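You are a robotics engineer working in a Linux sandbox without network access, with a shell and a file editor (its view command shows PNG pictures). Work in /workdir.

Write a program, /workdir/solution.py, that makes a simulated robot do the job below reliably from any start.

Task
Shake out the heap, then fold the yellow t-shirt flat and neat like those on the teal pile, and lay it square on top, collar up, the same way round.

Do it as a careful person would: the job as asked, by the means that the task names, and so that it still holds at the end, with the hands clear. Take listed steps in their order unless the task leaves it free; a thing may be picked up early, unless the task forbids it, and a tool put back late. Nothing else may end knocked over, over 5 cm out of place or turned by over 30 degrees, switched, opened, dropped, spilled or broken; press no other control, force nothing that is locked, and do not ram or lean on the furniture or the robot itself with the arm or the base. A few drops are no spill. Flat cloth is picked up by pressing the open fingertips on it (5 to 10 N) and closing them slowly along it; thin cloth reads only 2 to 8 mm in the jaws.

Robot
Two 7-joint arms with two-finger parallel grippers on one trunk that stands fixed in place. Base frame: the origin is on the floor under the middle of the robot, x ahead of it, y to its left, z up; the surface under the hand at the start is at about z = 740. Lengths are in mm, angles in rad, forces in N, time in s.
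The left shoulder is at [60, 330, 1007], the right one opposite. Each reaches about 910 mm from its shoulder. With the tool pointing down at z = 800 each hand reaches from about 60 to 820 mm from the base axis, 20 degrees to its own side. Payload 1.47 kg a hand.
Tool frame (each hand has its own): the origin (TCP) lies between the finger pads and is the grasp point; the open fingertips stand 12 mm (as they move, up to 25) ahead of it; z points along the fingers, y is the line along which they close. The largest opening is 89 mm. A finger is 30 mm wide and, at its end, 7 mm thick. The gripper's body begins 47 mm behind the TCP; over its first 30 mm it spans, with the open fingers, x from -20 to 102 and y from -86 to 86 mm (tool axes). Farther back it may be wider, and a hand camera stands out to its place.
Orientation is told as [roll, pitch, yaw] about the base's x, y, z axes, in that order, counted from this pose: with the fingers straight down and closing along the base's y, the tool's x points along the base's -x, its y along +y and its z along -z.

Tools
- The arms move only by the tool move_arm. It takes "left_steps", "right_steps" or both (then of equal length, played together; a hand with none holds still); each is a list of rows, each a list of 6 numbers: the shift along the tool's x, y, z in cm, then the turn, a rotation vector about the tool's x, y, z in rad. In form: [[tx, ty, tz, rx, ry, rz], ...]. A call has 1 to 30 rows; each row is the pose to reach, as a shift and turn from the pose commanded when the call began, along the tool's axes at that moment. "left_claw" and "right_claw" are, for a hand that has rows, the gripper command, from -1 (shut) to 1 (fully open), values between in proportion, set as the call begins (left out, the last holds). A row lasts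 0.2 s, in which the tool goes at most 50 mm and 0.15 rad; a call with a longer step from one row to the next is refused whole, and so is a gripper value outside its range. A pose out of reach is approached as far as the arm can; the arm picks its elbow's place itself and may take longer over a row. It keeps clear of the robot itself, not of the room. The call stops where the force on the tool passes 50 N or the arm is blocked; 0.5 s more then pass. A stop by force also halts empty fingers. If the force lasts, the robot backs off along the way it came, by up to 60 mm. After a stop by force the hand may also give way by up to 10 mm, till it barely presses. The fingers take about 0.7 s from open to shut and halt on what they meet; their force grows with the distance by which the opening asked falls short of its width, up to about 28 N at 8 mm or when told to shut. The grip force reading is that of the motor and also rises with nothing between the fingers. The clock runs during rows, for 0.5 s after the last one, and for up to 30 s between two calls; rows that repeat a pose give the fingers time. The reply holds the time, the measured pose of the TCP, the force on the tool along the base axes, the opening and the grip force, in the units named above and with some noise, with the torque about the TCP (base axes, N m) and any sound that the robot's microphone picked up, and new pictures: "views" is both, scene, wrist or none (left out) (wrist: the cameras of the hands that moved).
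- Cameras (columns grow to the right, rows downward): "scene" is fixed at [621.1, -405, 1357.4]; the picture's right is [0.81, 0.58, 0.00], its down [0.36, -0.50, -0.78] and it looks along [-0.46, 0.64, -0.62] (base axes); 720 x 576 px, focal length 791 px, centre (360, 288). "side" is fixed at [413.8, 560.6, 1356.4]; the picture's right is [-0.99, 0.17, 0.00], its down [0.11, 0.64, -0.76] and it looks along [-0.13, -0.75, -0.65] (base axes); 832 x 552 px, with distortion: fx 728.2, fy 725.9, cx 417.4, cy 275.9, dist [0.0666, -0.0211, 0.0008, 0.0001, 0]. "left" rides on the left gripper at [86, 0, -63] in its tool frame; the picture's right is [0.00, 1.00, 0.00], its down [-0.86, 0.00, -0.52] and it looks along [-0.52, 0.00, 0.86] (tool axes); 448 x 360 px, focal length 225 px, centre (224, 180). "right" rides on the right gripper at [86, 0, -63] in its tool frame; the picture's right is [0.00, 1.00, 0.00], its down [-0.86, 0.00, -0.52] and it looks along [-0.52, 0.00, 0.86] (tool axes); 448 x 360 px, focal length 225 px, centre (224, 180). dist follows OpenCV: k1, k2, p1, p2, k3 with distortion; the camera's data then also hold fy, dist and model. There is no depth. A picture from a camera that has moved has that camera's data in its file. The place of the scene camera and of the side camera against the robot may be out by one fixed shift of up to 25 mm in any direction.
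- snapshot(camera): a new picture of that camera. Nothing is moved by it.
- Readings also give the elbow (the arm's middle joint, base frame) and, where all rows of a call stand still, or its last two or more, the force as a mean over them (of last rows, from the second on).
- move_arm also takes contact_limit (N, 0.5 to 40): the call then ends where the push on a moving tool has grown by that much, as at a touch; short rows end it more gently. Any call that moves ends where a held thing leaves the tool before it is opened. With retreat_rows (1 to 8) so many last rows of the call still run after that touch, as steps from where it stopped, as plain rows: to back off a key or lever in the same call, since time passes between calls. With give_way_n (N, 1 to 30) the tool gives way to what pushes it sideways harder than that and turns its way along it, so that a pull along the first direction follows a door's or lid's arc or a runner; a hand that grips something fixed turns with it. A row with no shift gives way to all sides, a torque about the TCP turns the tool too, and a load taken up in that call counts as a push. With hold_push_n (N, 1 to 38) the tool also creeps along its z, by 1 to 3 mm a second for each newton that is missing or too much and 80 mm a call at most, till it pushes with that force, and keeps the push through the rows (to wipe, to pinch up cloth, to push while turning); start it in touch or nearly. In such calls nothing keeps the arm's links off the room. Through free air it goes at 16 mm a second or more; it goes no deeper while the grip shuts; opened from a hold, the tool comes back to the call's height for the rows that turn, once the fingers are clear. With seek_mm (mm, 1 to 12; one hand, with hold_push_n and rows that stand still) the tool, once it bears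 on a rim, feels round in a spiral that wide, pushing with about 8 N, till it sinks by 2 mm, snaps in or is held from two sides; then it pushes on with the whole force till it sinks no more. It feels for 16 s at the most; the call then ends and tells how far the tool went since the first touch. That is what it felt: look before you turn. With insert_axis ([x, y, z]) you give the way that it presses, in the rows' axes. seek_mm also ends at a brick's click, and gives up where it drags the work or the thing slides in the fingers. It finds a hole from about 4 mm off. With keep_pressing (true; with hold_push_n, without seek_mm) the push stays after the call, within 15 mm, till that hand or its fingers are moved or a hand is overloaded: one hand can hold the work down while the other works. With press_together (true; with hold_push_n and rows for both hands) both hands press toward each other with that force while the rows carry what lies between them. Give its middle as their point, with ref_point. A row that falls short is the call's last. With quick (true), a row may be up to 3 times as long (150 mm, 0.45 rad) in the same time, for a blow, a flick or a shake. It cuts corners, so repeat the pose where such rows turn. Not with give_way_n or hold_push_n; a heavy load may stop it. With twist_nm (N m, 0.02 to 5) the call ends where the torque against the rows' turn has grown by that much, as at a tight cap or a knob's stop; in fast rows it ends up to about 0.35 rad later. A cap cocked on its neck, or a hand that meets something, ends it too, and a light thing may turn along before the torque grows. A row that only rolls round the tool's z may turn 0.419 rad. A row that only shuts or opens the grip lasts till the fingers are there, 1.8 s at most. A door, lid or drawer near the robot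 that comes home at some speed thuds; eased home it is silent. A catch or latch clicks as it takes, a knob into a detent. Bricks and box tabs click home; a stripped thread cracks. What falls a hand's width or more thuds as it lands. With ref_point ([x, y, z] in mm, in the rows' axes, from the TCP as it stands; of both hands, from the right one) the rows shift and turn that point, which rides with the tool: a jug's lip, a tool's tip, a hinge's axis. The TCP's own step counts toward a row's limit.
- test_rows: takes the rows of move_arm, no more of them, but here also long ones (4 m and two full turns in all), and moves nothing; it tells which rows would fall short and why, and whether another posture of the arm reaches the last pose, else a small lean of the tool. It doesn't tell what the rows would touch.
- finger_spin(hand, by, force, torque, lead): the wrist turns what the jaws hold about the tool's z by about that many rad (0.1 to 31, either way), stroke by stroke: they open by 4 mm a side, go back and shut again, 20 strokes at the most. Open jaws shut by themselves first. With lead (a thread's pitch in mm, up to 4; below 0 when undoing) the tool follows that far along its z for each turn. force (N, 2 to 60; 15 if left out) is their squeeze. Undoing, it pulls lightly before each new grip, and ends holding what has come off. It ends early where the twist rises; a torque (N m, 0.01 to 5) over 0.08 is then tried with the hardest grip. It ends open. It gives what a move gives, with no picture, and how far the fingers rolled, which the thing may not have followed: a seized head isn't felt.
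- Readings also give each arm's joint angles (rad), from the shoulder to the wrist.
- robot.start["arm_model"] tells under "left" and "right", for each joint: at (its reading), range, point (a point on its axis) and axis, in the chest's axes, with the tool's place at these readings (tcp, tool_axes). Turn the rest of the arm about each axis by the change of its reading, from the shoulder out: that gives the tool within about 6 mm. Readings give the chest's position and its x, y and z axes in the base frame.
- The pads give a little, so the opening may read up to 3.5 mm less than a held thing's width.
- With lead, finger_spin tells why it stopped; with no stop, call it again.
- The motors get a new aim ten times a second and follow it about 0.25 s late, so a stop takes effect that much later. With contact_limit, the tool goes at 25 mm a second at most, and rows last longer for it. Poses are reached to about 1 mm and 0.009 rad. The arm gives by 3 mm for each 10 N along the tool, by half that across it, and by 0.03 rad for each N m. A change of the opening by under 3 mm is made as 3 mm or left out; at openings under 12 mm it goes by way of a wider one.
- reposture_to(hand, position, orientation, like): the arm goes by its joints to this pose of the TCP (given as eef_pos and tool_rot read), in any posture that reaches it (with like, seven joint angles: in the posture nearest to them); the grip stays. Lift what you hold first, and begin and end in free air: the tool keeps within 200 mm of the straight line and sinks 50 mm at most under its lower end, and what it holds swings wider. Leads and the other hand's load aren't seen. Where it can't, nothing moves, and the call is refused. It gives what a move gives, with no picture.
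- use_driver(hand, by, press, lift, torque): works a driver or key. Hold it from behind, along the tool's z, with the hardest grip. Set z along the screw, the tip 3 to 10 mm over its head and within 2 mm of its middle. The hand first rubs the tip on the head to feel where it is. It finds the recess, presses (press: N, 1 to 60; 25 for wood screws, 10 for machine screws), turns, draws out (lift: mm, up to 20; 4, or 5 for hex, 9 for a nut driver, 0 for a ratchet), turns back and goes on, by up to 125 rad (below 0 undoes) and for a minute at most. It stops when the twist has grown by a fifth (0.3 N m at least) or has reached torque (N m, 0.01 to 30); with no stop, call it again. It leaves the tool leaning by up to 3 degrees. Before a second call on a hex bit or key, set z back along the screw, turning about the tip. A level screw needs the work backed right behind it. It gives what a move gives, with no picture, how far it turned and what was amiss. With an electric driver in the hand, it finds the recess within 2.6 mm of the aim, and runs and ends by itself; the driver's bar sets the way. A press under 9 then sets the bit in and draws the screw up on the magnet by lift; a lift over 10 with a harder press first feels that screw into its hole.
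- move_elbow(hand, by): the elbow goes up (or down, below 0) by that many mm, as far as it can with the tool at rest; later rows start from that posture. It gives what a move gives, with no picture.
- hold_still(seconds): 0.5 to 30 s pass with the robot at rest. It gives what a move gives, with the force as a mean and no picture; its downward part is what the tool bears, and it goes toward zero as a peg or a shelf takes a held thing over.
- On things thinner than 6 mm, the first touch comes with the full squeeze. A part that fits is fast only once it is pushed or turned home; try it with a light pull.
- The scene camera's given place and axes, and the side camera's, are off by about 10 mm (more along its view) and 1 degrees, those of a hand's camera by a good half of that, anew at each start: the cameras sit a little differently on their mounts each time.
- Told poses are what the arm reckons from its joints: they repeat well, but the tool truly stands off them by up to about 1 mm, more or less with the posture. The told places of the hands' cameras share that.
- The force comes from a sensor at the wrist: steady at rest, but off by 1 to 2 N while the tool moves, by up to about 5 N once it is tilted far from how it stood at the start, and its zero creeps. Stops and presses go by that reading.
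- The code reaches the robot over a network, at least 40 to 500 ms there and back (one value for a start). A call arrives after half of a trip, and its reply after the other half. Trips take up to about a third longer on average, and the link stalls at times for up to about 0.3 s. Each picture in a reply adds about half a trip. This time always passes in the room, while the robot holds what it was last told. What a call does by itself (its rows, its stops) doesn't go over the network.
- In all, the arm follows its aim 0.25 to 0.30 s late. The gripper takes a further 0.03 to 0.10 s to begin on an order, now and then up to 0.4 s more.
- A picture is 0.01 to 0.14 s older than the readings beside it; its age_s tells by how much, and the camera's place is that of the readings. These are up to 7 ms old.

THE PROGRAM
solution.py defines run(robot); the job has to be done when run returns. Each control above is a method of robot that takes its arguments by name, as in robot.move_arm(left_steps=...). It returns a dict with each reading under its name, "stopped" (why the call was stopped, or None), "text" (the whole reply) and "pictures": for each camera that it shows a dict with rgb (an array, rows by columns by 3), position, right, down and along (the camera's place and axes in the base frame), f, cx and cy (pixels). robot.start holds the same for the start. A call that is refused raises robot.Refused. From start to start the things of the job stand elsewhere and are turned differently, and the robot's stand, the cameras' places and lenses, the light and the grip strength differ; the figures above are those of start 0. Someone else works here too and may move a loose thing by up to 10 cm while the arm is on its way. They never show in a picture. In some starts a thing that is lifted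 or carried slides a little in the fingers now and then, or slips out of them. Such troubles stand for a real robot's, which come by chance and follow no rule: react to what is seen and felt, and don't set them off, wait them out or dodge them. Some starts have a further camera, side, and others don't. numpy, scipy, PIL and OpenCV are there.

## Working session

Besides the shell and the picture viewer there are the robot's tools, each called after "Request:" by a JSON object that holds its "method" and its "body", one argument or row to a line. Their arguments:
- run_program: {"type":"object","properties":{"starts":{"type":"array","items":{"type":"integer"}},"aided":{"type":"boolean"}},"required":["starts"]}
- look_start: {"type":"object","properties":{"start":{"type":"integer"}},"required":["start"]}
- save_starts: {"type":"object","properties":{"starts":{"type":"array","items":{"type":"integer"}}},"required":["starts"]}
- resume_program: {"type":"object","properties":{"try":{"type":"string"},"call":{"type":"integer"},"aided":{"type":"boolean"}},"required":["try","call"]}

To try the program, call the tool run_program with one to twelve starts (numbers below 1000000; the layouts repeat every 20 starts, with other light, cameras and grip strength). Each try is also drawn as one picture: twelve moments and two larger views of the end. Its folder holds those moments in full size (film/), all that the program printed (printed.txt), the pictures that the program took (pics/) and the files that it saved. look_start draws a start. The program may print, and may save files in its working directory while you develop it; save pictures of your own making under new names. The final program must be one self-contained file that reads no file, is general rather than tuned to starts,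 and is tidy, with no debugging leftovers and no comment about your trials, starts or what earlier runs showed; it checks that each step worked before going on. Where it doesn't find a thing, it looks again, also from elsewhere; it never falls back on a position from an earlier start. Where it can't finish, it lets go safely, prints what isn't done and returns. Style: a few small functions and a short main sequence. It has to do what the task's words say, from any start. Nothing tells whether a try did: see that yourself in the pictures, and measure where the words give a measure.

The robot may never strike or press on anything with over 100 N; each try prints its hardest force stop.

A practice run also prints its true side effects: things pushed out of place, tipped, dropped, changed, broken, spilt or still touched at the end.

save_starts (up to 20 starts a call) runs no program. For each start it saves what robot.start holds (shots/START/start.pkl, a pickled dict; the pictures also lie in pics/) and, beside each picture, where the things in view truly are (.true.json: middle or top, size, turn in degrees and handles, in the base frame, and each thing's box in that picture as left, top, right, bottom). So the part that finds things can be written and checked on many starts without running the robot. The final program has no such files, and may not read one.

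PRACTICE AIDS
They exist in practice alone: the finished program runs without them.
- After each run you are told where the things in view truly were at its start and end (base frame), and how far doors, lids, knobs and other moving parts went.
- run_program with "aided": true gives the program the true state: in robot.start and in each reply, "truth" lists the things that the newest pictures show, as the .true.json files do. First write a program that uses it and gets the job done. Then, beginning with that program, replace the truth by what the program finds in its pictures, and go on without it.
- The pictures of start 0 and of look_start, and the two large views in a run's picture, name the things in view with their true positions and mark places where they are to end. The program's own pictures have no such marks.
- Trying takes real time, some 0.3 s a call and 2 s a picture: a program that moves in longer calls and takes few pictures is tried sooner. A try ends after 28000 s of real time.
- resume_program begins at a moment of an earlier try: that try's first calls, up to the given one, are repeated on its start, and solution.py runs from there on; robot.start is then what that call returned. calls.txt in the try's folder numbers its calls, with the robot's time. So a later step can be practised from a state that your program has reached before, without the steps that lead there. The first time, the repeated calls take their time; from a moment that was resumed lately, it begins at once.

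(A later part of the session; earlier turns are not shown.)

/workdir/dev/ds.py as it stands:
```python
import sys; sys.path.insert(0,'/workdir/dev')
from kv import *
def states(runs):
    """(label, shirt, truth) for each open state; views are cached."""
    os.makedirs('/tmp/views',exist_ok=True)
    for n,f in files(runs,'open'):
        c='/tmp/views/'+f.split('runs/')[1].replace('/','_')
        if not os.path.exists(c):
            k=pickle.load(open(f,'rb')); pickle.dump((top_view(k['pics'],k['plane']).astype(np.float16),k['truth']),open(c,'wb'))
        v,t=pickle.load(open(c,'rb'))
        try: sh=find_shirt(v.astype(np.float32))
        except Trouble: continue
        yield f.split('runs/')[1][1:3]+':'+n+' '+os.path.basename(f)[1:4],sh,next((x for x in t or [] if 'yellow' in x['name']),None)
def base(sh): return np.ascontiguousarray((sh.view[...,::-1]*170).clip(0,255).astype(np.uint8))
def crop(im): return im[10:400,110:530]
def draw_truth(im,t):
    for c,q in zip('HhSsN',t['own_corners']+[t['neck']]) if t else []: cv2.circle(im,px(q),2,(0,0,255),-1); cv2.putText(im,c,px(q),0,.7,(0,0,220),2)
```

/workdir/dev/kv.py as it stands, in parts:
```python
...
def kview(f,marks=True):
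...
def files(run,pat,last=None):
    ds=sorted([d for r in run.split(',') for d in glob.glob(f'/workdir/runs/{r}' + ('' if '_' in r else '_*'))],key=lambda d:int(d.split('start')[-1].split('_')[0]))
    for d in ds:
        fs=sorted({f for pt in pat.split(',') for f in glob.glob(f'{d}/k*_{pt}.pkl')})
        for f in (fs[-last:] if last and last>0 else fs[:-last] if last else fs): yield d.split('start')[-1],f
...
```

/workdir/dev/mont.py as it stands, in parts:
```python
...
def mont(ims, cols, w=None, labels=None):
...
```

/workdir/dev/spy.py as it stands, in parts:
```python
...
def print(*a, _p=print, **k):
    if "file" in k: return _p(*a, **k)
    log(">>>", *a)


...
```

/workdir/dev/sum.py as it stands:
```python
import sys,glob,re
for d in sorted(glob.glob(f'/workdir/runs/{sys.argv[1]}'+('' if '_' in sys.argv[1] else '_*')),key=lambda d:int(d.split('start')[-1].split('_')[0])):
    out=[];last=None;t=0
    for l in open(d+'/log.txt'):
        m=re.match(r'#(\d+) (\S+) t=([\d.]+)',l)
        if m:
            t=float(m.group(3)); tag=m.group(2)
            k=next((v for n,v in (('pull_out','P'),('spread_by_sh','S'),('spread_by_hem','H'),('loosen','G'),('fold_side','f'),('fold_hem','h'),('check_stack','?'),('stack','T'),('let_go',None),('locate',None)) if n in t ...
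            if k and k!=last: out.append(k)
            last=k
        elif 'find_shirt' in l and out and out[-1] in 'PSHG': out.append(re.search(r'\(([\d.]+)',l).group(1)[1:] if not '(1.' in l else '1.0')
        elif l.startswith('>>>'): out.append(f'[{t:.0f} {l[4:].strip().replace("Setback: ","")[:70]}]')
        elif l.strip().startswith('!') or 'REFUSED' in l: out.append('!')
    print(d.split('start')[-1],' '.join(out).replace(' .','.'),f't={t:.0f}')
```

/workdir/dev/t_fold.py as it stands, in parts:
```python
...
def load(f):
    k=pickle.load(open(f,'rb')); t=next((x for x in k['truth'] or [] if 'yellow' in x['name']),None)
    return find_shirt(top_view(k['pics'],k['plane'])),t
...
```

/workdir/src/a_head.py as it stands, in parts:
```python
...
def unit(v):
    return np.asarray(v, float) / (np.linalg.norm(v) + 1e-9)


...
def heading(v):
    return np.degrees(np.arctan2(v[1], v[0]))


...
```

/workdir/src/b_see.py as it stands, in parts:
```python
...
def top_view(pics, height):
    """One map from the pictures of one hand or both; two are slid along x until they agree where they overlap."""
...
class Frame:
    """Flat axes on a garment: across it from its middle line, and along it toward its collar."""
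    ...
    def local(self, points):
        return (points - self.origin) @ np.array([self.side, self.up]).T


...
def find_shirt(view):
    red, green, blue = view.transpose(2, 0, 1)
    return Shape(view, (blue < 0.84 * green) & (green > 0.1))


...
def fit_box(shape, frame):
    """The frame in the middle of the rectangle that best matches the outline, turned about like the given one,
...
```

View /workdir/view/a.jpg

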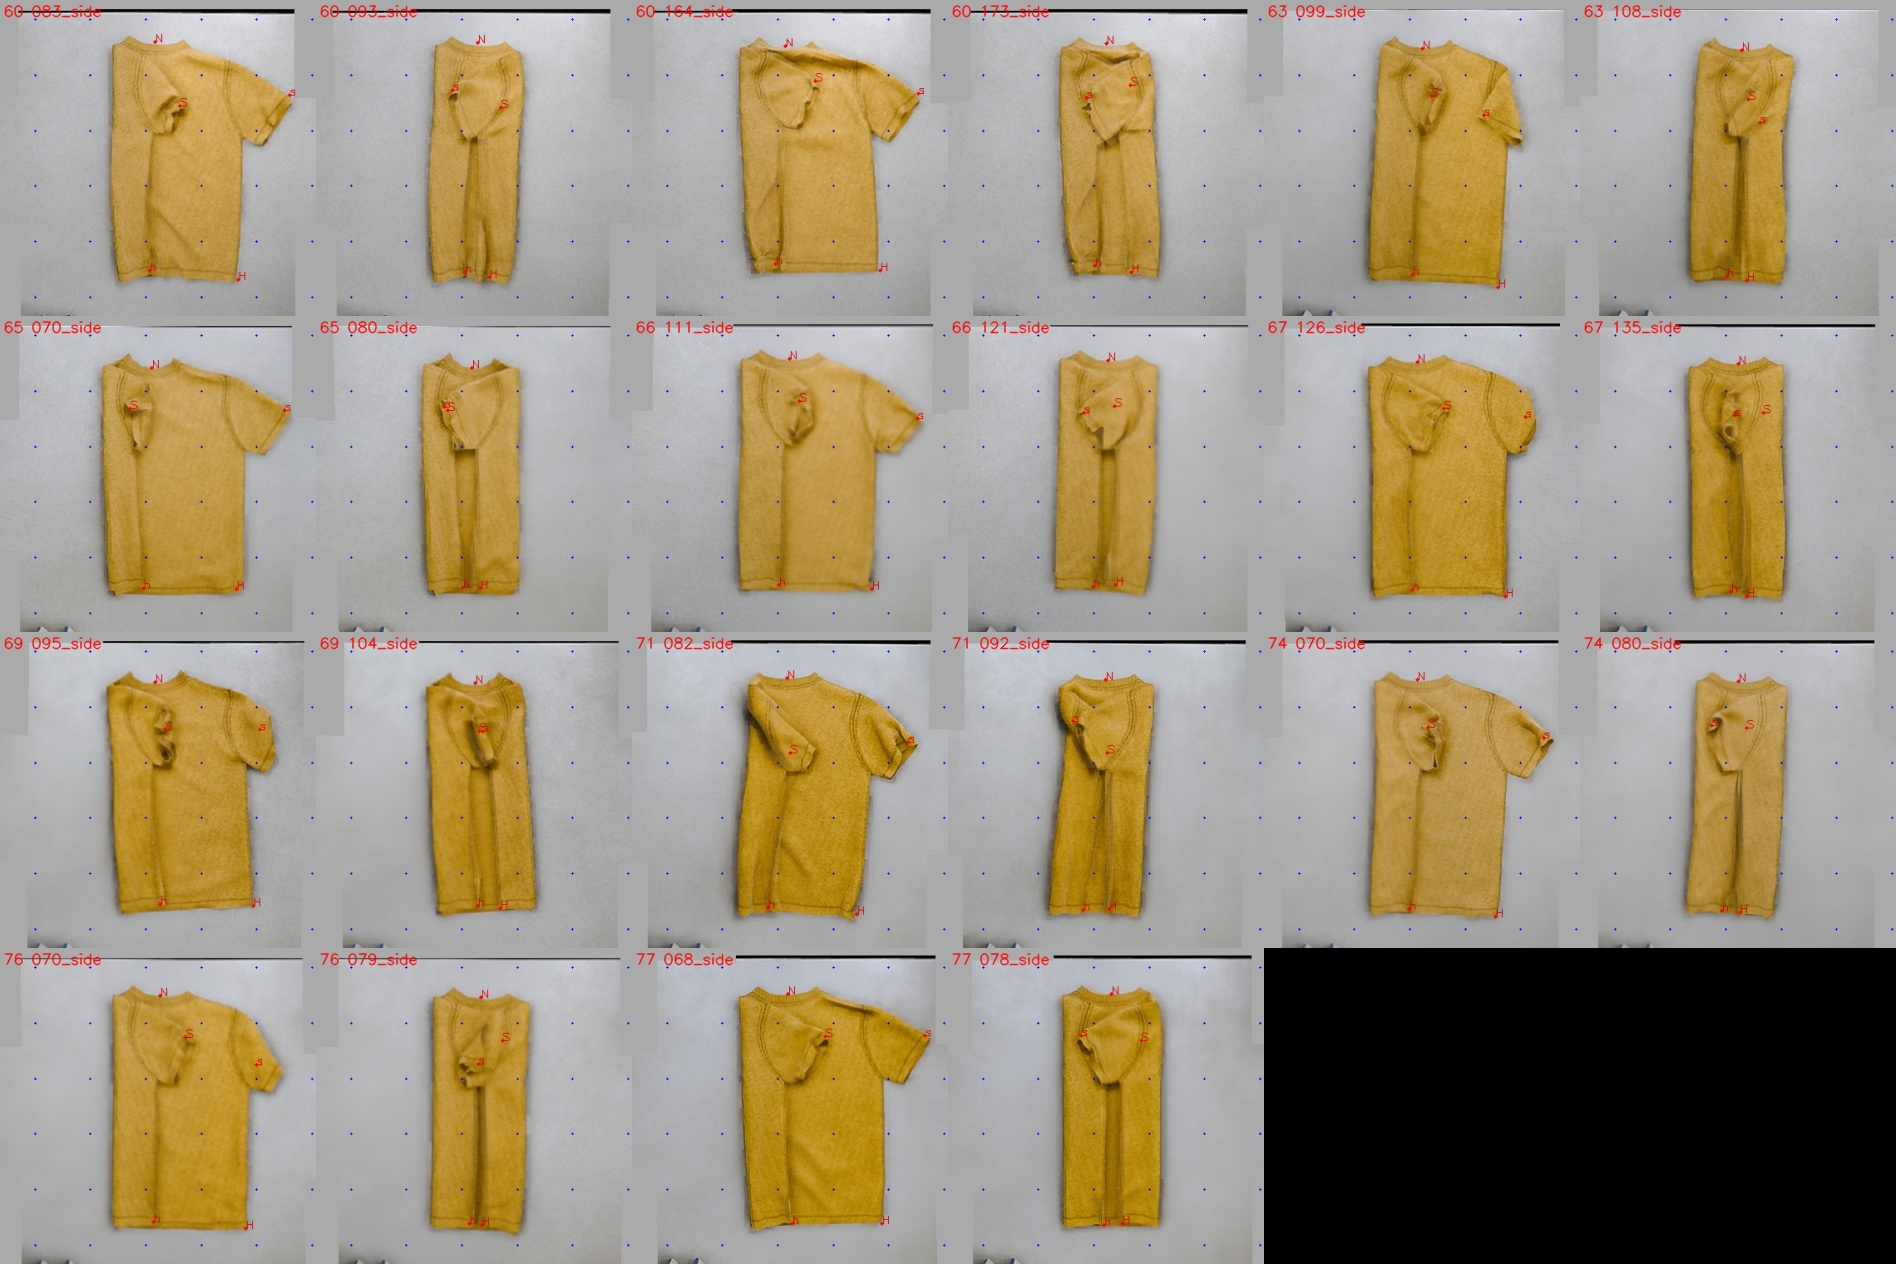

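```bash
cd /workdir/dev; cat > t_flap.py <<'EOF'
from ds import *
for n,f in files(sys.argv[1],'side,half,end'):
    k=pickle.load(open(f,'rb')); y=[t for t in k['truth'] or [] if 'yellow' in t['name']]
    if not y: continue
    y=y[0]; sh=find_shirt(top_view(k['pics'],k['plane']+4*('end' in f)*0))
    up=unit(np.array(y['neck'][:2])-y['centre'][:2]); box,size,out=fit_box(sh,Frame(0,0,np.radians(heading(up))))
    if size[0]>230: continue
    own=np.array(y['own_corners']); P=box.local(sh.outline); z0=782 if 'end' in f else 740
    w=[(P[np.abs(P[:,1]-v)<6,0].min().round(),P[np.abs(P[:,1]-v)<6,0].max().round()) for v in np.array([-.42,0,.35])*size[1]]
    print(n,os.path.basename(f)[1:-4],size.round(),'hem',np.c_[box.local(own[:2,:2]),own[:2,2]-z0].round().astype(int).tolist(),'neck',box.local(np.array(y['neck'][:2])).round(),'widths',np.array(w).astype(int).tolist())
EOF
python3 t_flap.py 017; python3 kv.py 017 half 4 470
```

```text
60 093_side [160. 427.] hem [[-34, -205, 25], [11, -197, 20]] neck [  5. 216.] widths [[-78, 73], [-80, 82], [-83, 81]]
60 173_side [170. 415.] hem [[-32, -204, 17], [34, -188, 23]] neck [ -3. 211.] widths [[-85, 79], [-84, 86], [-88, 85]]
63 108_side [170. 422.] hem [[-20, -208, 12], [15, -202, 17]] neck [  4. 207.] widths [[-89, 84], [-79, 86], [-89, 84]]
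63 119_half [172. 207.] hem [[-19, 102, 5], [5, 97, 4]] neck [ 6. 94.] widths [[-82, 80], [-88, 87], [-93, 89]]
63 137_end [173. 212.] hem [[49, 94, 10], [-47, 82, 12]] neck [ -6. 102.] widths [[-86, 75], [-88, 87], [-88, 98]]
65 080_side [174. 416.] hem [[-15, -197, 12], [17, -195, 17]] neck [ -3. 200.] widths [[-87, 83], [-88, 89], [-89, 88]]
66 121_side [176. 419.] hem [[-23, -197, 16], [17, -202, 14]] neck [  2. 207.] widths [[-82, 88], [-91, 88], [-88, 89]]
66 132_half [179. 206.] hem [[-14, 99, 4], [21, 96, 4]] neck [-2. 95.] widths [[-88, 89], [-90, 90], [-92, 91]]
66 149_end [180. 217.] hem [[71, 93, 8], [-45, 87, 8]] neck [-12. 106.] widths [[-91, 80], [-90, 90], [-94, 99]]
67 135_side [169. 423.] hem [[-14, -210, 17], [14, -201, 13]] neck [ -4. 210.] widths [[-83, 84], [-85, 83], [-87, 87]]
67 146_half [175. 212.] hem [[-11, 97, 9], [12, 86, 4]] neck [ -5. 106.] widths [[-87, 85], [-88, 88], [-89, 89]]
67 163_end [182. 226.] hem [[72, 79, 4], [-40, 68, 8]] neck [ -1. 113.] widths [[-88, 80], [-93, 95], [-95, 93]]
69 104_side [178. 418.] hem [[-24, -204, 16], [15, -197, 11]] neck [ -3. 204.] widths [[-91, 89], [-90, 91], [-91, 88]]
69 115_half [180. 206.] hem [[-35, 101, 8], [16, 94, 5]] neck [-1. 94.] widths [[-91, 89], [-89, 92], [-92, 90]]
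69 132_end [184. 221.] hem [[77, 71, 6], [-55, 76, 15]] neck [ -2. 107.] widths [[-82, 90], [-92, 95], [-97, 92]]
71 082_side [229. 422.] hem [[-110, -202, 16], [51, -204, 17]] neck [ 53. 211.] widths [[-110, 111], [-114, 114], [-164, 120]]
71 092_side [163. 425.] hem [[-25, -202, 16], [21, -206, 12]] neck [  8. 212.] widths [[-84, 84], [-81, 78], [-83, 88]]
71 103_half [169. 208.] hem [[-31, 97, 4], [24, 97, 4]] neck [  7. 104.] widths [[-82, 81], [-85, 84], [-87, 96]]
71 120_end [182. 225.] hem [[74, 74, 4], [-54, 81, 9]] neck [ -6. 111.] widths [[-88, 77], [-92, 96], [-98, 91]]
74 080_side [162. 423.] hem [[-15, -207, 21], [17, -205, 16]] neck [  8. 210.] widths [[-78, 84], [-83, 79], [-81, 84]]
74 091_half [166. 209.] hem [[-13, 104, 5], [15, 94, 4]] neck [  6. 103.] widths [[-82, 83], [-83, 82], [-86, 84]]
74 109_end [175. 218.] hem [[58, 92, 5], [-59, 86, 6]] neck [-11. 110.] widths [[-82, 75], [-88, 88], [-93, 99]]
76 079_side [170. 420.] hem [[-9, -202, 10], [13, -199, 15]] neck [  2. 209.] widths [[-83, 85], [-84, 85], [-87, 87]]
76 090_half [173. 205.] hem [[-4, 95, 4], [16, 101, 5]] neck [ 3. 99.] widths [[-84, 84], [-89, 87], [-89, 91]]
76 108_end [180. 217.] hem [[41, 90, 8], [-61, 88, 6]] neck [ -4. 109.] widths [[-86, 79], [-92, 91], [-100, 98]]
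77 078_side [178. 422.] hem [[-19, -206, 14], [14, -208, 14]] neck [  2. 208.] widths [[-88, 89], [-89, 90], [-92, 90]]
77 089_half [184. 206.] hem [[-30, 100, 5], [17, 96, 4]] neck [  3. 100.] widths [[-90, 90], [-94, 93], [-94, 95]]
77 107_end [185. 224.] hem [[99, 76, -4], [-63, 82, 5]] neck [-13. 114.] widths [[-93, 78], [-94, 96], [-95, 95]]
```

View /workdir/view/a.jpg

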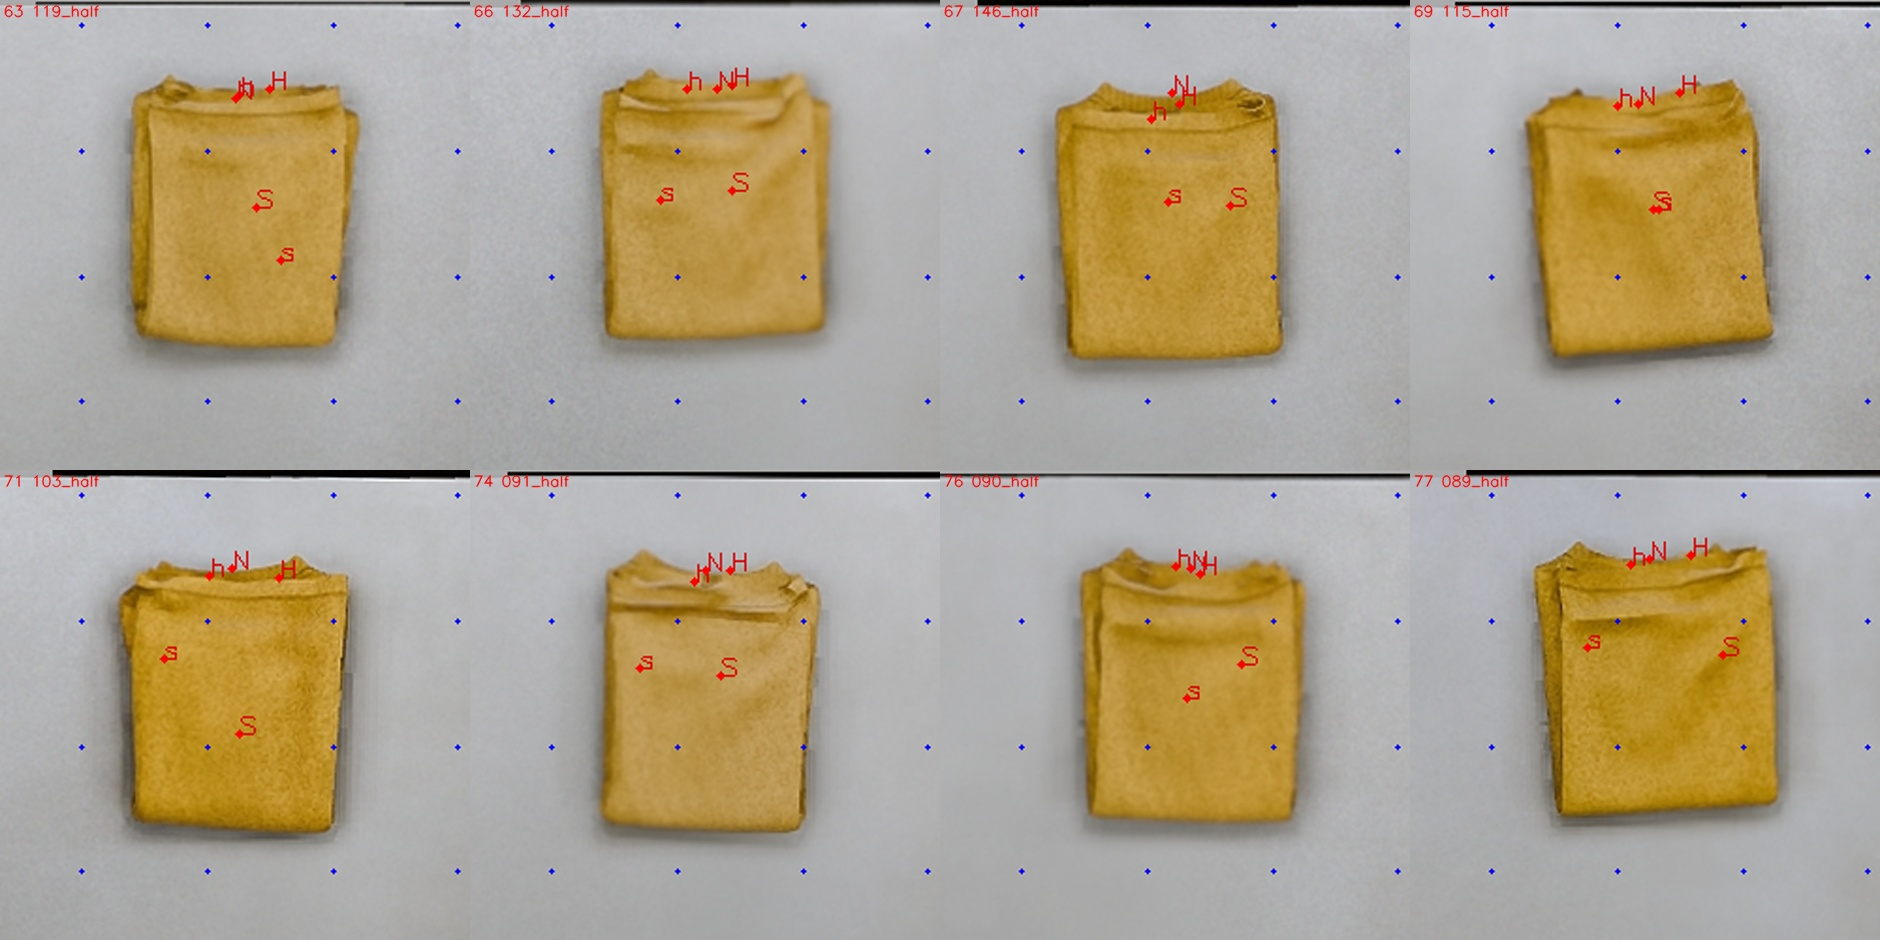

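```bash
cd /workdir; grep -B1 "      !" runs/01[4567]_*/log.txt | grep -v '^--' | cut -c6-250 | paste - - | sed 's/wall=[0-9]* //; s/out of reach, approached as far as the arm can//; s/runs.*log.txt:  *!/ /' | awk '{print}' | cut -c1-330; echo; grep -A16 "^#63 " runs/017_start69/full.txt | grep -i "elbow\|joint"; for s in 60 63 66 67 71 74 76 77 69; do n=$(grep -m1 "fold_side/fold_over/pinch" runs/017_start$s/log.txt | cut -d' ' -f1); echo $s $(grep -m1 "fold_side/fold_over/pinch" runs/017_start$s/log.txt | cut -d' ' -f5-) $(grep -A18 "^$n " runs/017_start$s/full.txt | grep "elbow"); done
```

```text
014_start0/log.txt-#23 shake_out/spread_by_hem/spread t=56.1 l:[ 596  -32 1239] w6.0 F[-2  0  0] r:[ 294  -65 1250] w3.2 F[2 0 0] 	014_start0/log.txt:      !left hand : row 2 (row 2: the arm is stretched; short by 30.0 mm and 0.0 rad)
014_start0/log.txt-#63 shake_out/spread_by_hem/spread t=155.5 l:[ 301  114 1250] w3.6 F[1 0 0] r:[ 590   71 1236] w2.4 F[-2  0 -1] 	014_start0/log.txt:      !right hand : row 2 (row 2: the arm is stretched; short by 39.0 mm and 0.0 rad)
014_start0/log.txt-#89 shake_out/spread_by_hem/spread t=223.4 l:[ 618  -29 1238] w4.0 F[-2  1 -1] r:[ 271  -65 1250] w4.0 F[2 0 0] 	014_start0/log.txt:      !left hand : row 2 (row 2: the arm is stretched; short by 33.0 mm and 0.0 rad)
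014_start0/log.txt-#138 shake_out/spread_by_hem/spread t=341.6 l:[ 608  -36 1238] w3.6 F[-2  0  0] r:[ 282  -64 1250] w3.2 F[1 0 0] 	014_start0/log.txt:      !left hand : row 2 (row 2: the arm is stretched; short by 26.0 mm and 0.0 rad)
014_start1/log.txt-#23 shake_out/spread_by_hem/spread t=53.8 l:[ 592  -24 1237] w3.9 F[-1 -1 -1] r:[ 299  -65 1249] w2.8 F[2 0 0] 	014_start1/log.txt:      !left hand : row 2 (row 2: the arm is stretched; short by 39.0 mm and 0.0 rad)
014_start1/log.txt-#37 shake_out/spread_by_hem/spread t=91.4 l:[ 623  -37 1240] w3.7 F[-1 -1 -1] r:[ 266  -64 1250] w3.7 F[ 1  0 -1] 	014_start1/log.txt:      !left hand : row 2 (row 2: the arm is stretched; short by 25.0 mm and 0.0 rad)
014_start1/log.txt-#76 shake_out/spread_by_hem/spread t=186.8 l:[ 585  -31 1238] w3.9 F[-1 -1 -1] r:[ 307  -65 1249] w4.4 F[ 2  0 -1] 	014_start1/log.txt:      !left hand : row 2 (row 2: the arm is stretched; short by 31.0 mm and 0.0 rad)
014_start1/log.txt-#142 shake_out/spread_by_hem/spread t=354.9 l:[ 309  115 1250] w2.3 F[ 1  0 -1] r:[ 581   77 1236] w2.8 F[-2 -1 -2] 	014_start1/log.txt:      !right hand : row 2 (row 2: the arm is stretched; short by 35.0 mm and 0.0 rad)
014_start13/log.txt-#63 shake_out/spread_by_hem/spread t=183.4 l:[ 585  -30 1237] w2.4 F[-3 -1 -1] r:[ 308  -66 1250] w3.1 F[ 2  1 -1] 	014_start13/log.txt:      !left hand : row 2 (row 2: the arm is stretched; short by 33.0 mm and 0.0 rad)
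014_start14/log.txt-#114 shake_out/spread_by_shoulders/spread t=293.4 l:[ 302  115 1215] w2.7 F[2 0 0] r:[ 589   77 1201] w2.7 F[-2  1  0] 	014_start14/log.txt:      !right hand : row 2 (row 2: the arm is stretched; short by 36.0 mm and 0.0 rad)
014_start18/log.txt-#37 shake_out/spread_by_shoulders/spread t=82.6 l:[ 301  114 1216] w4.0 F[2 0 0] r:[ 590   76 1202] w3.1 F[-2  0  0] 	014_start18/log.txt:      !right hand : row 2 (row 2: the arm is stretched; short by 36.0 mm and 0.0 rad)
014_start18/log.txt-#104 shake_out/spread_by_shoulders/spread t=244.9 l:[ 590  -35 1204] w3.1 F[-1  0 -1] r:[ 303  -66 1215] w4.3 F[ 2  0 -1] 	014_start18/log.txt:      !left hand : row 2 (row 2: the arm is stretched; short by 28.0 mm and 0.0 rad)
014_start18/log.txt-#118 shake_out/spread_by_hem/spread t=278.8 l:[ 581  -33 1240] w6.0 F[-1  0 -1] r:[ 312  -65 1250] w2.9 F[ 1  0 -1] 	014_start18/log.txt:      !left hand : row 2 (row 2: the arm is stretched; short by 27.0 mm and 0.0 rad)
014_start18/log.txt-#132 shake_out/spread_by_hem/spread t=311.3 l:[ 570  -29 1238] w6.0 F[-2  0  0] r:[ 323  -65 1250] w4.3 F[ 1  1 -1] 	014_start18/log.txt:      !left hand : row 2 (row 2: the arm is stretched; short by 33.0 mm and 0.0 rad)
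014_start2/log.txt-#88 shake_out/spread_by_shoulders/spread t=230.1 l:[ 590  -32 1204] w3.1 F[-2  0  0] r:[ 303  -65 1216] w2.8 F[2 0 0] 	014_start2/log.txt:      !left hand : row 2 (row 2: the arm is stretched; short by 31.0 mm and 0.0 rad)
014_start2/log.txt-#128 shake_out/spread_by_hem/spread t=329.8 l:[ 579  -37 1240] w3.1 F[-1  0  0] r:[ 312  -65 1249] w2.8 F[ 1  0 -1] 	014_start2/log.txt:      !left hand : row 2 (row 2: the arm is stretched; short by 25.0 mm and 0.0 rad)
014_start3/log.txt-#73 shake_out/spread_by_hem/spread t=181.1 l:[ 308  115 1250] w3.3 F[ 2 -1 -1] r:[ 582   74 1236] w2.4 F[-1  0  0] 	014_start3/log.txt:      !right hand : row 2 (row 2: the arm is stretched; short by 37.0 mm and 0.0 rad)
014_start3/log.txt-#98 shake_out/spread_by_hem/spread t=250.8 l:[ 615  -29 1237] w3.6 F[-2  0  0] r:[ 274  -65 1250] w3.6 F[2 0 0] 	014_start3/log.txt:      !left hand : row 2 (row 2: the arm is stretched; short by 33.0 mm and 0.0 rad)
014_start3/log.txt-#112 shake_out/spread_by_hem/spread t=287.9 l:[ 633  -27 1235] w2.7 F[-2  0  0] r:[ 254  -65 1250] w2.1 F[2 0 0] 	014_start3/log.txt:      !left hand : row 2 (row 2: the arm is stretched; short by 36.0 mm and 0.0 rad)
014_start4/log.txt-#23 shake_out/spread_by_hem/spread t=59.2 l:[ 576  -25 1236] w3.2 F[-2  0  0] r:[ 316  -65 1249] w3.6 F[2 0 0] 	014_start4/log.txt:      !left hand : row 2 (row 2: the arm is stretched; short by 39.0 mm and 0.0 rad)
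014_start4/log.txt-#63 shake_out/spread_by_hem/spread t=163.4 l:[ 592  -37 1240] w2.9 F[-2 -1  0] r:[ 299  -64 1250] w2.3 F[ 2  0 -1] 	014_start4/log.txt:      !left hand : row 2 (row 2: the arm is stretched; short by 25.0 mm and 0.0 rad)
014_start4/log.txt-#77 shake_out/spread_by_hem/spread t=203.0 l:[ 636  -36 1238] w4.0 F[-1  0  0] r:[ 253  -65 1250] w3.2 F[1 0 0] 	014_start4/log.txt:      !left hand : row 2 (row 2: the arm is stretched; short by 26.0 mm and 0.0 rad)
014_start4/log.txt-#103 shake_out/spread_by_hem/spread t=274.8 l:[ 643  -31 1236] w2.3 F[0 0 0] r:[ 247  -65 1249] w3.6 F[ 0  0 -1] 	014_start4/log.txt:      !left hand : row 2 (row 2: the arm is stretched; short by 31.0 mm and 0.0 rad)
014_start4/log.txt-#141 shake_out/spread_by_hem/spread t=365.3 l:[ 288 -175  933] w4.4 F[ 0 -1  0] r:[536 -20 948] w2.3 F[ 0  0 -1] 	014_start4/log.txt:      !left hand : row 5 (row 5: the arm would meet the other arm; short by 23.0 mm and 0.035 rad)
014_start6/log.txt-#63 shake_out/spread_by_hem/spread t=192.0 l:[ 590  -26 1236] w4.0 F[-1 -1 -1] r:[ 303  -65 1250] w2.5 F[2 0 0] 	014_start6/log.txt:      !left hand : row 2 (row 2: the arm is stretched; short by 36.0 mm and 0.0 rad)
014_start6/log.txt-#117 shake_out/spread_by_hem/spread t=352.4 l:[ 585  -29 1238] w2.5 F[-1 -1  0] r:[ 307  -65 1250] w2.9 F[2 1 0] 	014_start6/log.txt:      !left hand : row 2 (row 2: the arm is stretched; short by 33.0 mm and 0.0 rad)
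014_start8/log.txt-#77 shake_out/spread_by_hem/spread t=199.9 l:[ 304  115 1251] w2.3 F[2 0 0] r:[ 587   75 1236] w2.3 F[-2  0  0] 	014_start8/log.txt:      !right hand : row 2 (row 2: the arm is stretched; short by 36.0 mm and 0.0 rad)
014_start8/log.txt-#117 shake_out/spread_by_hem/spread t=299.8 l:[ 309  115 1250] w3.1 F[ 2  0 -1] r:[ 582   75 1237] w2.3 F[-2  0  0] 	014_start8/log.txt:      !right hand : row 2 (row 2: the arm is stretched; short by 36.0 mm and 0.0 rad)
014_start9/log.txt-#50 shake_out/spread_by_hem/spread t=121.2 l:[ 594  -35 1239] w3.2 F[-2  0 -1] r:[ 298  -65 1249] w1.6 F[ 2  0 -1] 	014_start9/log.txt:      !left hand : row 2 (row 2: the arm is stretched; short by 27.0 mm and 0.0 rad)
014_start9/log.txt-#64 shake_out/spread_by_hem/spread t=157.0 l:[ 631  -28 1237] w3.2 F[-2  0  0] r:[ 259  -66 1250] w2.1 F[2 0 0] 	014_start9/log.txt:      !left hand : row 2 (row 2: the arm is stretched; short by 34.0 mm and 0.0 rad)
014_start9/log.txt-#78 shake_out/spread_by_hem/spread t=188.0 l:[ 299  116 1249] w1.6 F[ 2  0 -1] r:[ 591   79 1238] w3.2 F[-2  0 -1] 	014_start9/log.txt:      !right hand : row 2 (row 2: the arm is stretched; short by 31.0 mm and 0.0 rad)
014_start9/log.txt-#104 shake_out/spread_by_hem/spread t=257.5 l:[ 617  -28 1238] w3.9 F[-2  0 -1] r:[ 273  -66 1250] w3.2 F[1 0 0] 	014_start9/log.txt:      !left hand : row 2 (row 2: the arm is stretched; short by 34.0 mm and 0.0 rad)
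015_start27/log.txt-#80 fold/fold_hem_up/fold_over t=193.3 l:[634 104 804] w3.6 F[ 0 15  0] r:[631  -6 805] w2.3 F[  0 -14  -1] 	015_start27/log.txt:      !left hand : row 2 (row 2: the arm would meet the other arm; short by 4.0 mm and 0.0 rad)
015_start27/log.txt-#82 let_go t=195.7 l:[634 103 807] w60.1 F[ 0 15 -2] r:[632  -6 807] w2.3 F[  0 -15   2] 	015_start27/log.txt:      !left hand : row 1 (row 1: the arm would meet the other arm; short by 35.0 mm and 0.0 rad)
015_start27/log.txt-#84 let_go t=198.5 l:[634 103 807] w60.1 F[ 0 15 -2] r:[632  -6 808] w60.1 F[  0 -15   2] 	015_start27/log.txt:      !right hand : row 1 (row 1: the arm would meet the other arm; short by 40.0 mm and 0.0 rad)
015_start30/log.txt-#61 shake_out/spread_by_hem/spread t=151.8 l:[ 609   30 1218] w0.0 F[0 0 0] r:[ 282   25 1219] w4.0 F[0 0 0] 	015_start30/log.txt:      !stopped in row 9 (left hand): the held thing left the tool; the commanded pose is now the measured one
015_start36/log.txt-#51 shake_out/spread_by_shoulders/spread t=146.0 l:[ 309 -158 1170] w3.1 F[1 0 0] r:[ 589 -174 1170] w2.9 F[-1  0 -1] 	015_start36/log.txt:      !left hand : row 5 (row 5: the arm would meet the other arm; short by 15.0 mm and 0.0 rad)
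015_start38/log.txt-#190 shake_out/spread_by_hem/spread t=495.3 l:[ 286 -164  939] w3.2 F[ 0  0 -1] r:[507 -83 948] w2.9 F[0 0 0] 	015_start38/log.txt:      !left hand : row 5 (row 5: the arm would meet the other arm; short by 14.0 mm and 0.017 rad)
015_start39/log.txt-#103 shake_out/spread_by_hem/spread t=297.4 l:[ 302 -202 1205] w2.4 F[ 1 -1  0] r:[ 591 -211 1204] w3.3 F[-1  0  0] 	015_start39/log.txt:      !left hand : row 6 (row 6: the arm would meet the other arm; short by 4.0 mm and 0.0 rad)
016_start42/log.txt-#177 stack/release t=395.0 l:[280 645 880] w43.5 F[0 0 0] r:[239 492 883] w43.5 F[0 0 1] 	016_start42/log.txt:      !left hand : row 6 (row 6: the arm would meet the other arm; short by 10.0 mm and 0.0 rad)
016_start53/log.txt-#53 shake_out/spread_by_shoulders/spread t=131.2 l:[ 319 -134 1171] w3.2 F[ 2  0 -1] r:[ 579 -155 1170] w3.2 F[-2  0  0] 	016_start53/log.txt:      !left hand : row 5 (row 5: the arm would meet the other arm; short by 21.0 mm and 0.0 rad)
017_start66/log.txt-#53 shake_out/spread_by_shoulders/spread t=122.2 l:[ 312 -137 1171] w2.8 F[0 0 0] r:[ 584 -155 1170] w3.6 F[-1  0  0] 	017_start66/log.txt:      !left hand : row 5 (row 5: the arm would meet the other arm; short by 18.0 mm and 0.0 rad)
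017_start69/log.txt-#64 fold/fold_side/fold_over t=154.4 l:[ 343 -130  841] w2.4 F[0 0 0] r:[628 -94 793] w3.3 F[ 0  0 -1] 	017_start69/log.txt:      !left hand : row 4 (row 4: the arm would meet the other arm; short by 4.0 mm and 0.0 rad)
017_start69/log.txt-#66 let_go t=157.1 l:[ 343 -130  841] w59.6 F[0 0 0] r:[628 -94 793] w3.3 F[-1  0 -1] 	017_start69/log.txt:      !left hand : row 1 (row 1: the arm would meet the other arm; short by 40.0 mm and 0.0 rad)
017_start70/log.txt-#119 spread_by_shoulders/spread/pinch t=327.9 l:[ 358 -105  768] w29.6 F[0 0 1] r:[ 291 -209  768] w30.0 F[1 0 5] 	017_start70/log.txt:      !stopped in row 3 (right hand): the force on the tool passed its limit at 58 N (the readings are from after the stop) (hand on the other arm); the commanded pose is now 
017_start70/log.txt-#121 shake_out/spread_by_shoulders/spread t=333.4 l:[ 448   57 1145] w1.9 F[-11  43  -8] r:[ 444  -64 1146] w3.3 F[ 11 -42   7] 	017_start70/log.txt:      !right hand : row 11 (row 11: the arm would meet the other arm; short by 15.0 mm and 0.035 rad)
017_start70/log.txt-#123 let_go t=336.6 l:[ 452   59 1163] w1.9 F[-15  41  15] r:[ 444  -59 1170] w60.3 F[ 15 -41 -15] 	017_start70/log.txt:      !right hand : row 2 (row 2: the arm would meet the other arm; short by 41.0 mm and 0.0 rad)
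017_start70/log.txt-#124 let_go/draw_out t=337.8 l:[ 452   60 1163] w1.9 F[-15  41  15] r:[ 444  -59 1169] w60.3 F[ 15 -41 -15] 	017_start70/log.txt:      !left hand : row 1 (row 1: the arm would meet the other arm; short by 2.0 mm and 0.07 rad)
017_start70/log.txt-#126 let_go t=341.1 l:[ 452   59 1163] w59.9 F[-15  42  15] r:[ 444  -59 1170] w60.3 F[ 15 -41 -14] 	017_start70/log.txt:      !left hand : row 1 (row 1: the arm would meet the other arm; short by 40.0 mm and 0.0 rad)
017_start70/log.txt-#127 shake_out/locate_shirt/look t=342.7 l:[ 432  104 1138] w88.8 F[ 1  3 -1] r:[ 424  -74 1164] w88.8 F[-2  1  0] 	017_start70/log.txt:      !stopped in row 4 (right hand): the force on the tool passed its limit at 58 N (the readings are from after the stop) (hand on the other arm); the commanded pose is now
017_start76/log.txt-#39 shake_out/spread_by_shoulders/spread t=97.2 l:[ 318 -150 1171] w3.7 F[2 0 0] r:[ 579 -156 1171] w3.3 F[-2  0  0] 	017_start76/log.txt:      !left hand : row 5 (row 5: the arm would meet the other arm; short by 4.0 mm and 0.0 rad)
017_start78/log.txt-#92 shake_out/spread_by_shoulders/spread t=239.4 l:[425   4 982] w2.9 F[-1  2  0] r:[522 -67 987] w1.6 F[-1  1  2] 	017_start78/log.txt:      !stopped in row 9 (left hand): the force on the tool passed its limit at 54 N (the readings are from after the stop) (hand on the other arm); the commanded pose is now 

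left_joint angles: [0.677, 0.756, 0.48, 1.651, -0.435, 0.836, 1.311]
left_elbow: [228.0, 163.9, 1188.1]
60 l:[ 370 -184 775] w29.5 F[0 0 0] r:[ 645 -126 774] w30.5 F[0 0 0] left_elbow: [232.0, 172.9, 1193.0] right_elbow: [278.0, -241.0, 1188.1]
63 l:[ 321 -179 773] w29.6 F[0 0 0] r:[ 643 -137 774] w30.4 F[0 0 0] left_elbow: [211.0, 175.1, 1211.0] right_elbow: [277.9, -253.0, 1194.0]
66 l:[ 345 -189 776] w30.0 F[-1 0 0] r:[ 639 -128 774] w29.6 F[0 0 0] left_elbow: [228.0, 172.8, 1196.0] right_elbow: [273.8, -241.9, 1194.0]
67 l:[ 351 -212 775] w30.3 F[0 0 0] r:[ 651 -121 775] w29.7 F[0 0 0] left_elbow: [215.0, 150.0, 1185.9] right_elbow: [286.1, -248.0, 1183.0]
71 l:[ 391 -173 774] w29.5 F[0 0 0] r:[ 644 -139 772] w29.5 F[0 0 0] left_elbow: [218.9, 165.0, 1197.0] right_elbow: [274.9, -236.1, 1191.0]
74 l:[ 364 -178 774] w30.2 F[0 0 0] r:[ 646 -141 774] w29.5 F[0 0 0] left_elbow: [230.0, 176.0, 1197.0] right_elbow: [281.1, -256.2, 1192.0]
76 l:[ 340 -199 774] w29.6 F[ 0 -1 0] r:[ 649 -117 774] w30.3 F[0 0 1] left_elbow: [228.1, 167.0, 1190.9] right_elbow: [301.9, -295.1, 1176.8]
77 l:[ 348 -206 775] w30.0 F[0 0 0] r:[ 647 -116 774] w29.7 F[0 0 0] left_elbow: [227.9, 162.1, 1186.0] right_elbow: [277.0, -230.9, 1185.0]
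69 l:[ 346 -198 776] w29.7 F[ 0 -1 0] r:[ 628 -119 774] w30.4 F[-1 0 0] left_elbow: [226.1, 165.8, 1192.0] right_elbow: [263.8, -225.9, 1196.9]
```

```bash
cd /workdir/dev; cat > t_seq.py <<'EOF'
from ds import *
ims=[];labs=[]
want={a.split(':')[0]:int(a.split(':')[1]) for a in sys.argv[2:]}
for n,f in files(sys.argv[1],'open'):
    if n in want and int(os.path.basename(f)[1:4])>=want[n]: ims.append(kview(f)); labs.append(n+' '+os.path.basename(f)[1:4])
cv2.imwrite('/workdir/view/a.jpg',mont(ims,6,316,labs))
EOF
python3 t_seq.py 017 65:81 71:121 78:50 70:60
```

```text
(no output)
```

View /workdir/view/a.jpg

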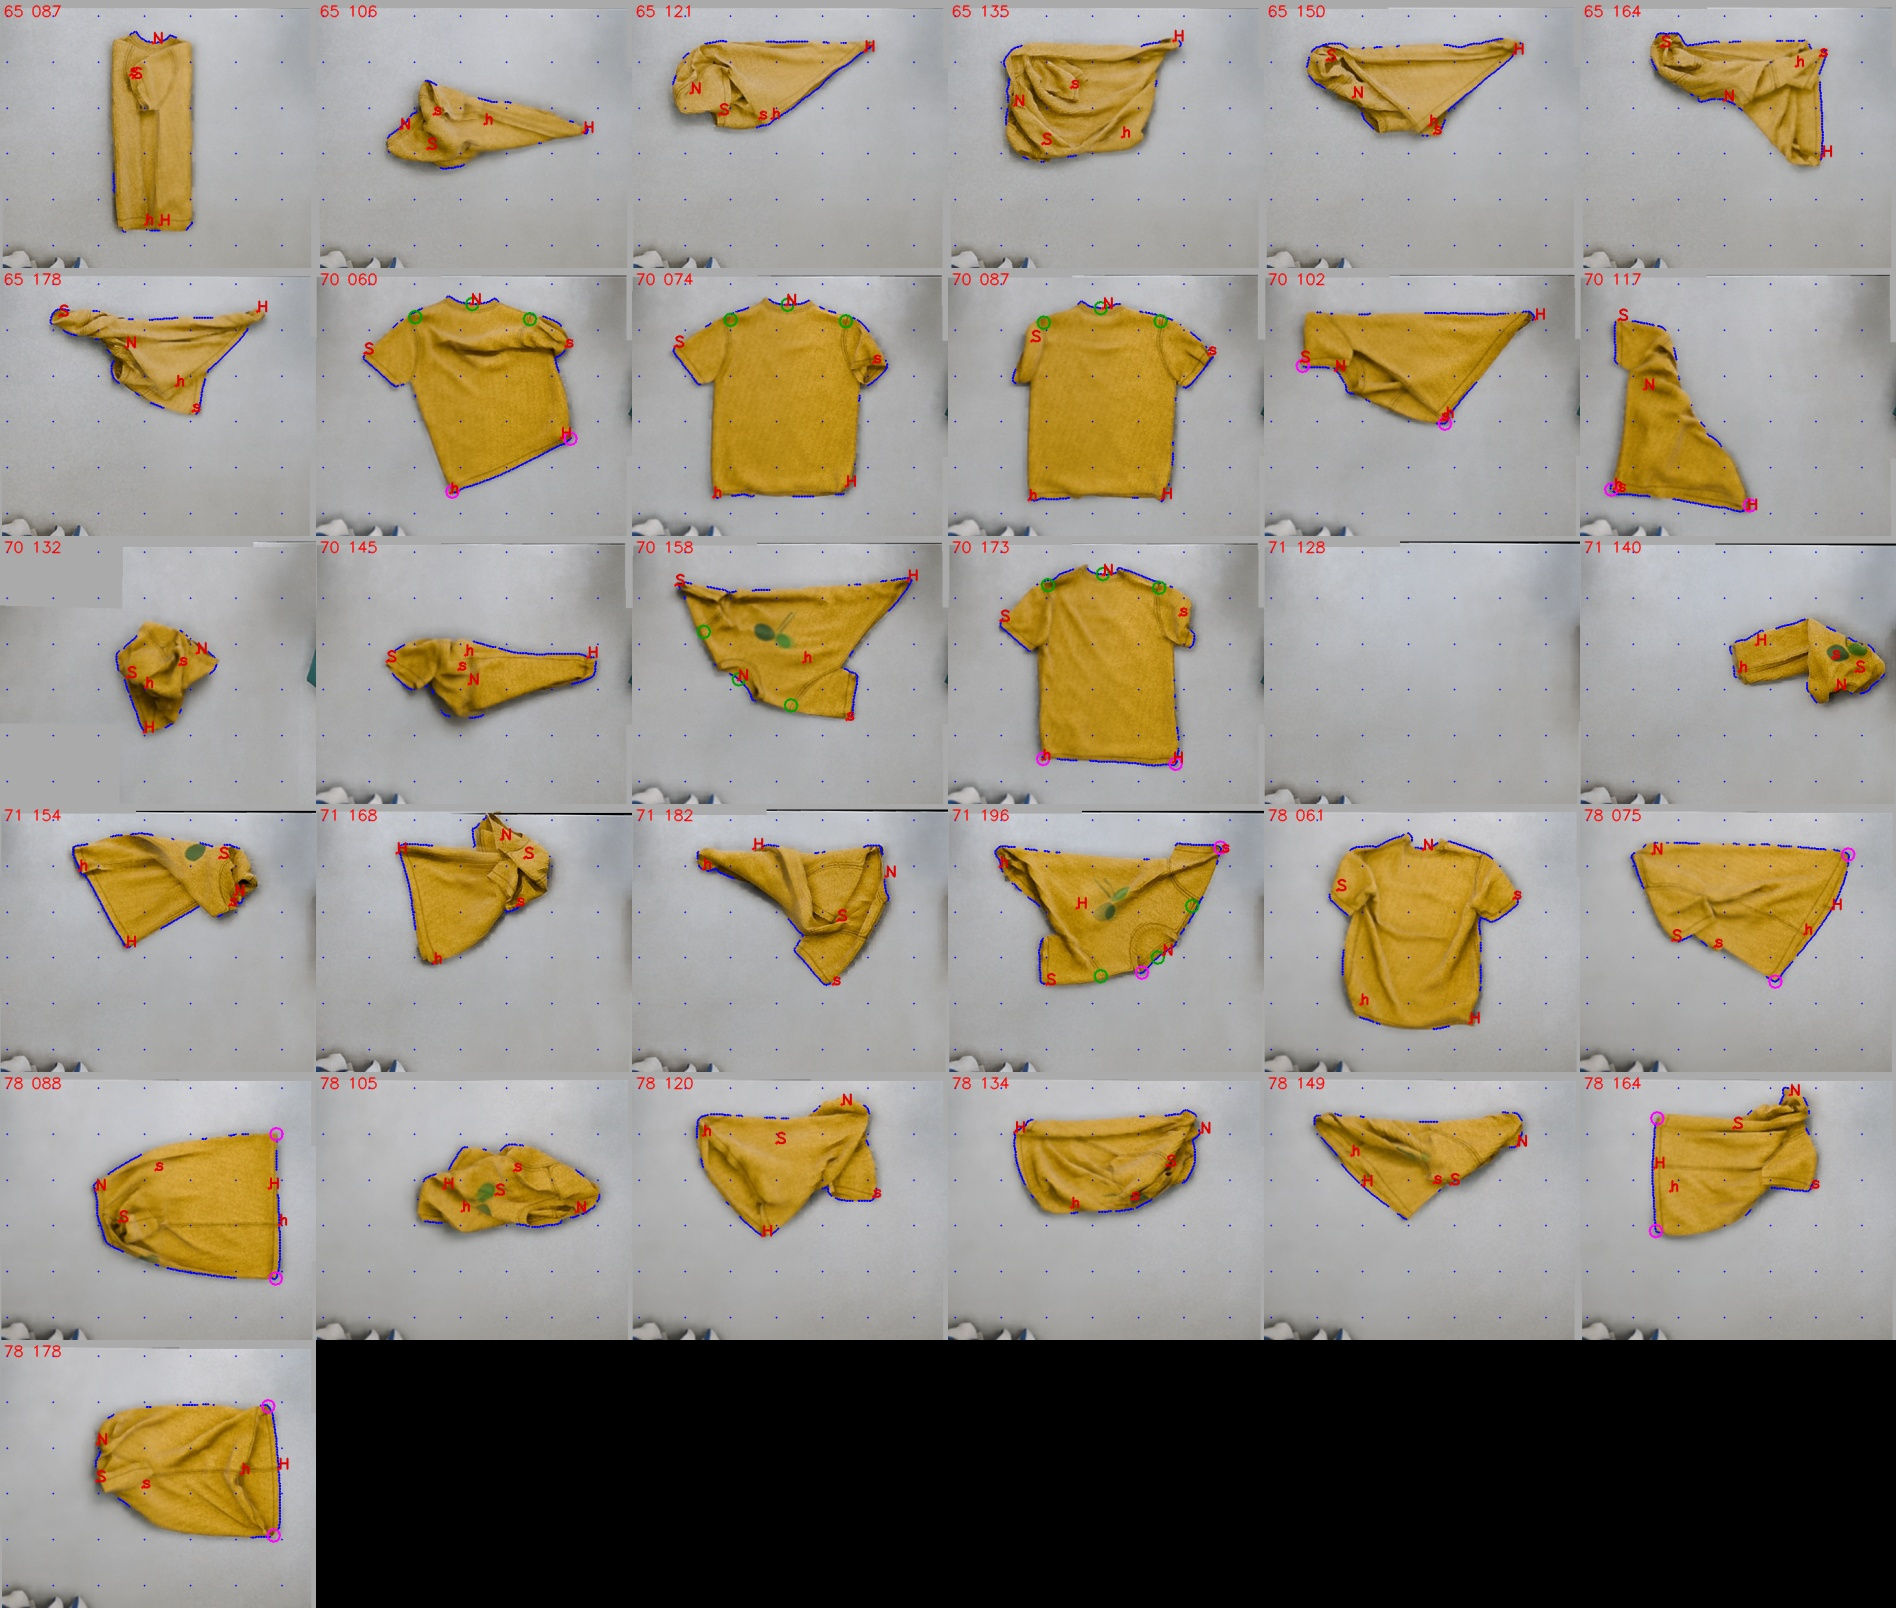

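```bash
cd /workdir; for r in 014 015; do python3 dev/sum.py $r | sed 's/\[\([0-9]*\) [^]]*\]/[\1]/g; s/ !//g'; done
```

```text
0 P.3 H [56] P.31 G.71 H [156] P.28 H [223] P.3 G.41 H [308] H [342] P.4 t=390
1 P.31 H [54] H [91] P.37 G.66 H [187] P.45 G.76 S.98 S 1.0 H [355] P.34 t=401
2 P.33 G.63 G.73 P.33 P.41 G.69 S [230] P.41 G.66 H [330] P.31 G t=382
3 P.35 G.53 G.42 P.31 P.4 H [181] P.36 H [251] H [288] P.37 G.63 G.78 t=396
4 P.36 H [59] P.32 G.59 H [163] H [203] P.33 H [275] P.29 G.57 H [365] P.38 t=408
6 P.29 G.55 G.72 S.98 H [192] P.35 G.7 G.79 H [352] P.35 t=402
8 P.3 G.49 G 1.0 S.98 S 1.0 H [200] P.32 G.72 H [300] P.34 G.69 H t=381
9 P.29 G.45 G.77 H [121] H [157] H [188] P.36 H [258] P.35 G.48 G.9 S 1.0 t=404
13 P.34 G.48 G.66 S.98 H [183] P.38 G.62 S.97 f h t=393
14 P.31 G.47 G [90] P.26 G.5 G.58 P.37 P.54 S [293] P.41 S 1.0 f t=384
17 P.33 G.53 G.69 P.44 S.96 f h T ? [291] t=291
18 P.3 G.75 S [83] P.28 G.49 S.73 G.6 S [245] H [279] H [311] P.31 G.42 t=392
24 P.35 G.4 G.77 H [121] G.72 H.98 S 1.0 f [293] G [326] G.59 G.65 H.67 H.66 H.69 t=534
25 P.32 G.71 H.82 H.92 S 1.0 H 1.0 S 1.0 H 1.0 G.66 H 1.0 S 1.0 H 1.0 S 1.0 f h t=538
27 P.4 G.49 G.84 S.97 f h [193] G.55 G.73 S 1.0 S 1.0 S.91 H 1.0 S 1.0 f h t=525
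28 P.29 G.55 H.63 H.56 S.83 H 1.0 S.97 f h T ? [369] P.33 G.49 G.55 H.89 S t=521
29 P.29 G.47 G.91 S.84 H.98 S 1.0 f h T ? [346] P.26 G.52 H.8 H.8 H.98 t=525
30 P.32 G.54 H.63 H.62 H [154] G.74 S 1.0 S 1.0 H 1.0 S 1.0 f h T ? [468] t=468
31 P.36 G.64 S 1.0 S.99 f h T ? [265] t=265
32 P.28 G.47 G.79 H.99 S.97 H.99 S 1.0 H 1.0 S.97 G.65 S 1.0 S.94 f h T ? [548] t=548
35 P.28 G.45 G.54 H.96 S 1.0 S 1.0 H 1.0 S 1.0 H 1.0 G.64 H.98 S 1.0 f h t=540
36 P.35 G.48 G.82 S [146] G.63 H.97 S 1.0 H 1.0 S 1.0 f [425] G.45 G.48 t=524
38 P.35 G.5 G.79 S.85 H.93 S 1.0 f h T ? [354] P.28 G.56 H.81 G.63 H [495] t=523
39 P.27 G.47 G.86 H.99 S 1.0 H 1.0 S 1.0 H [297] G.83 H.97 S 1.0 f h t=533
```

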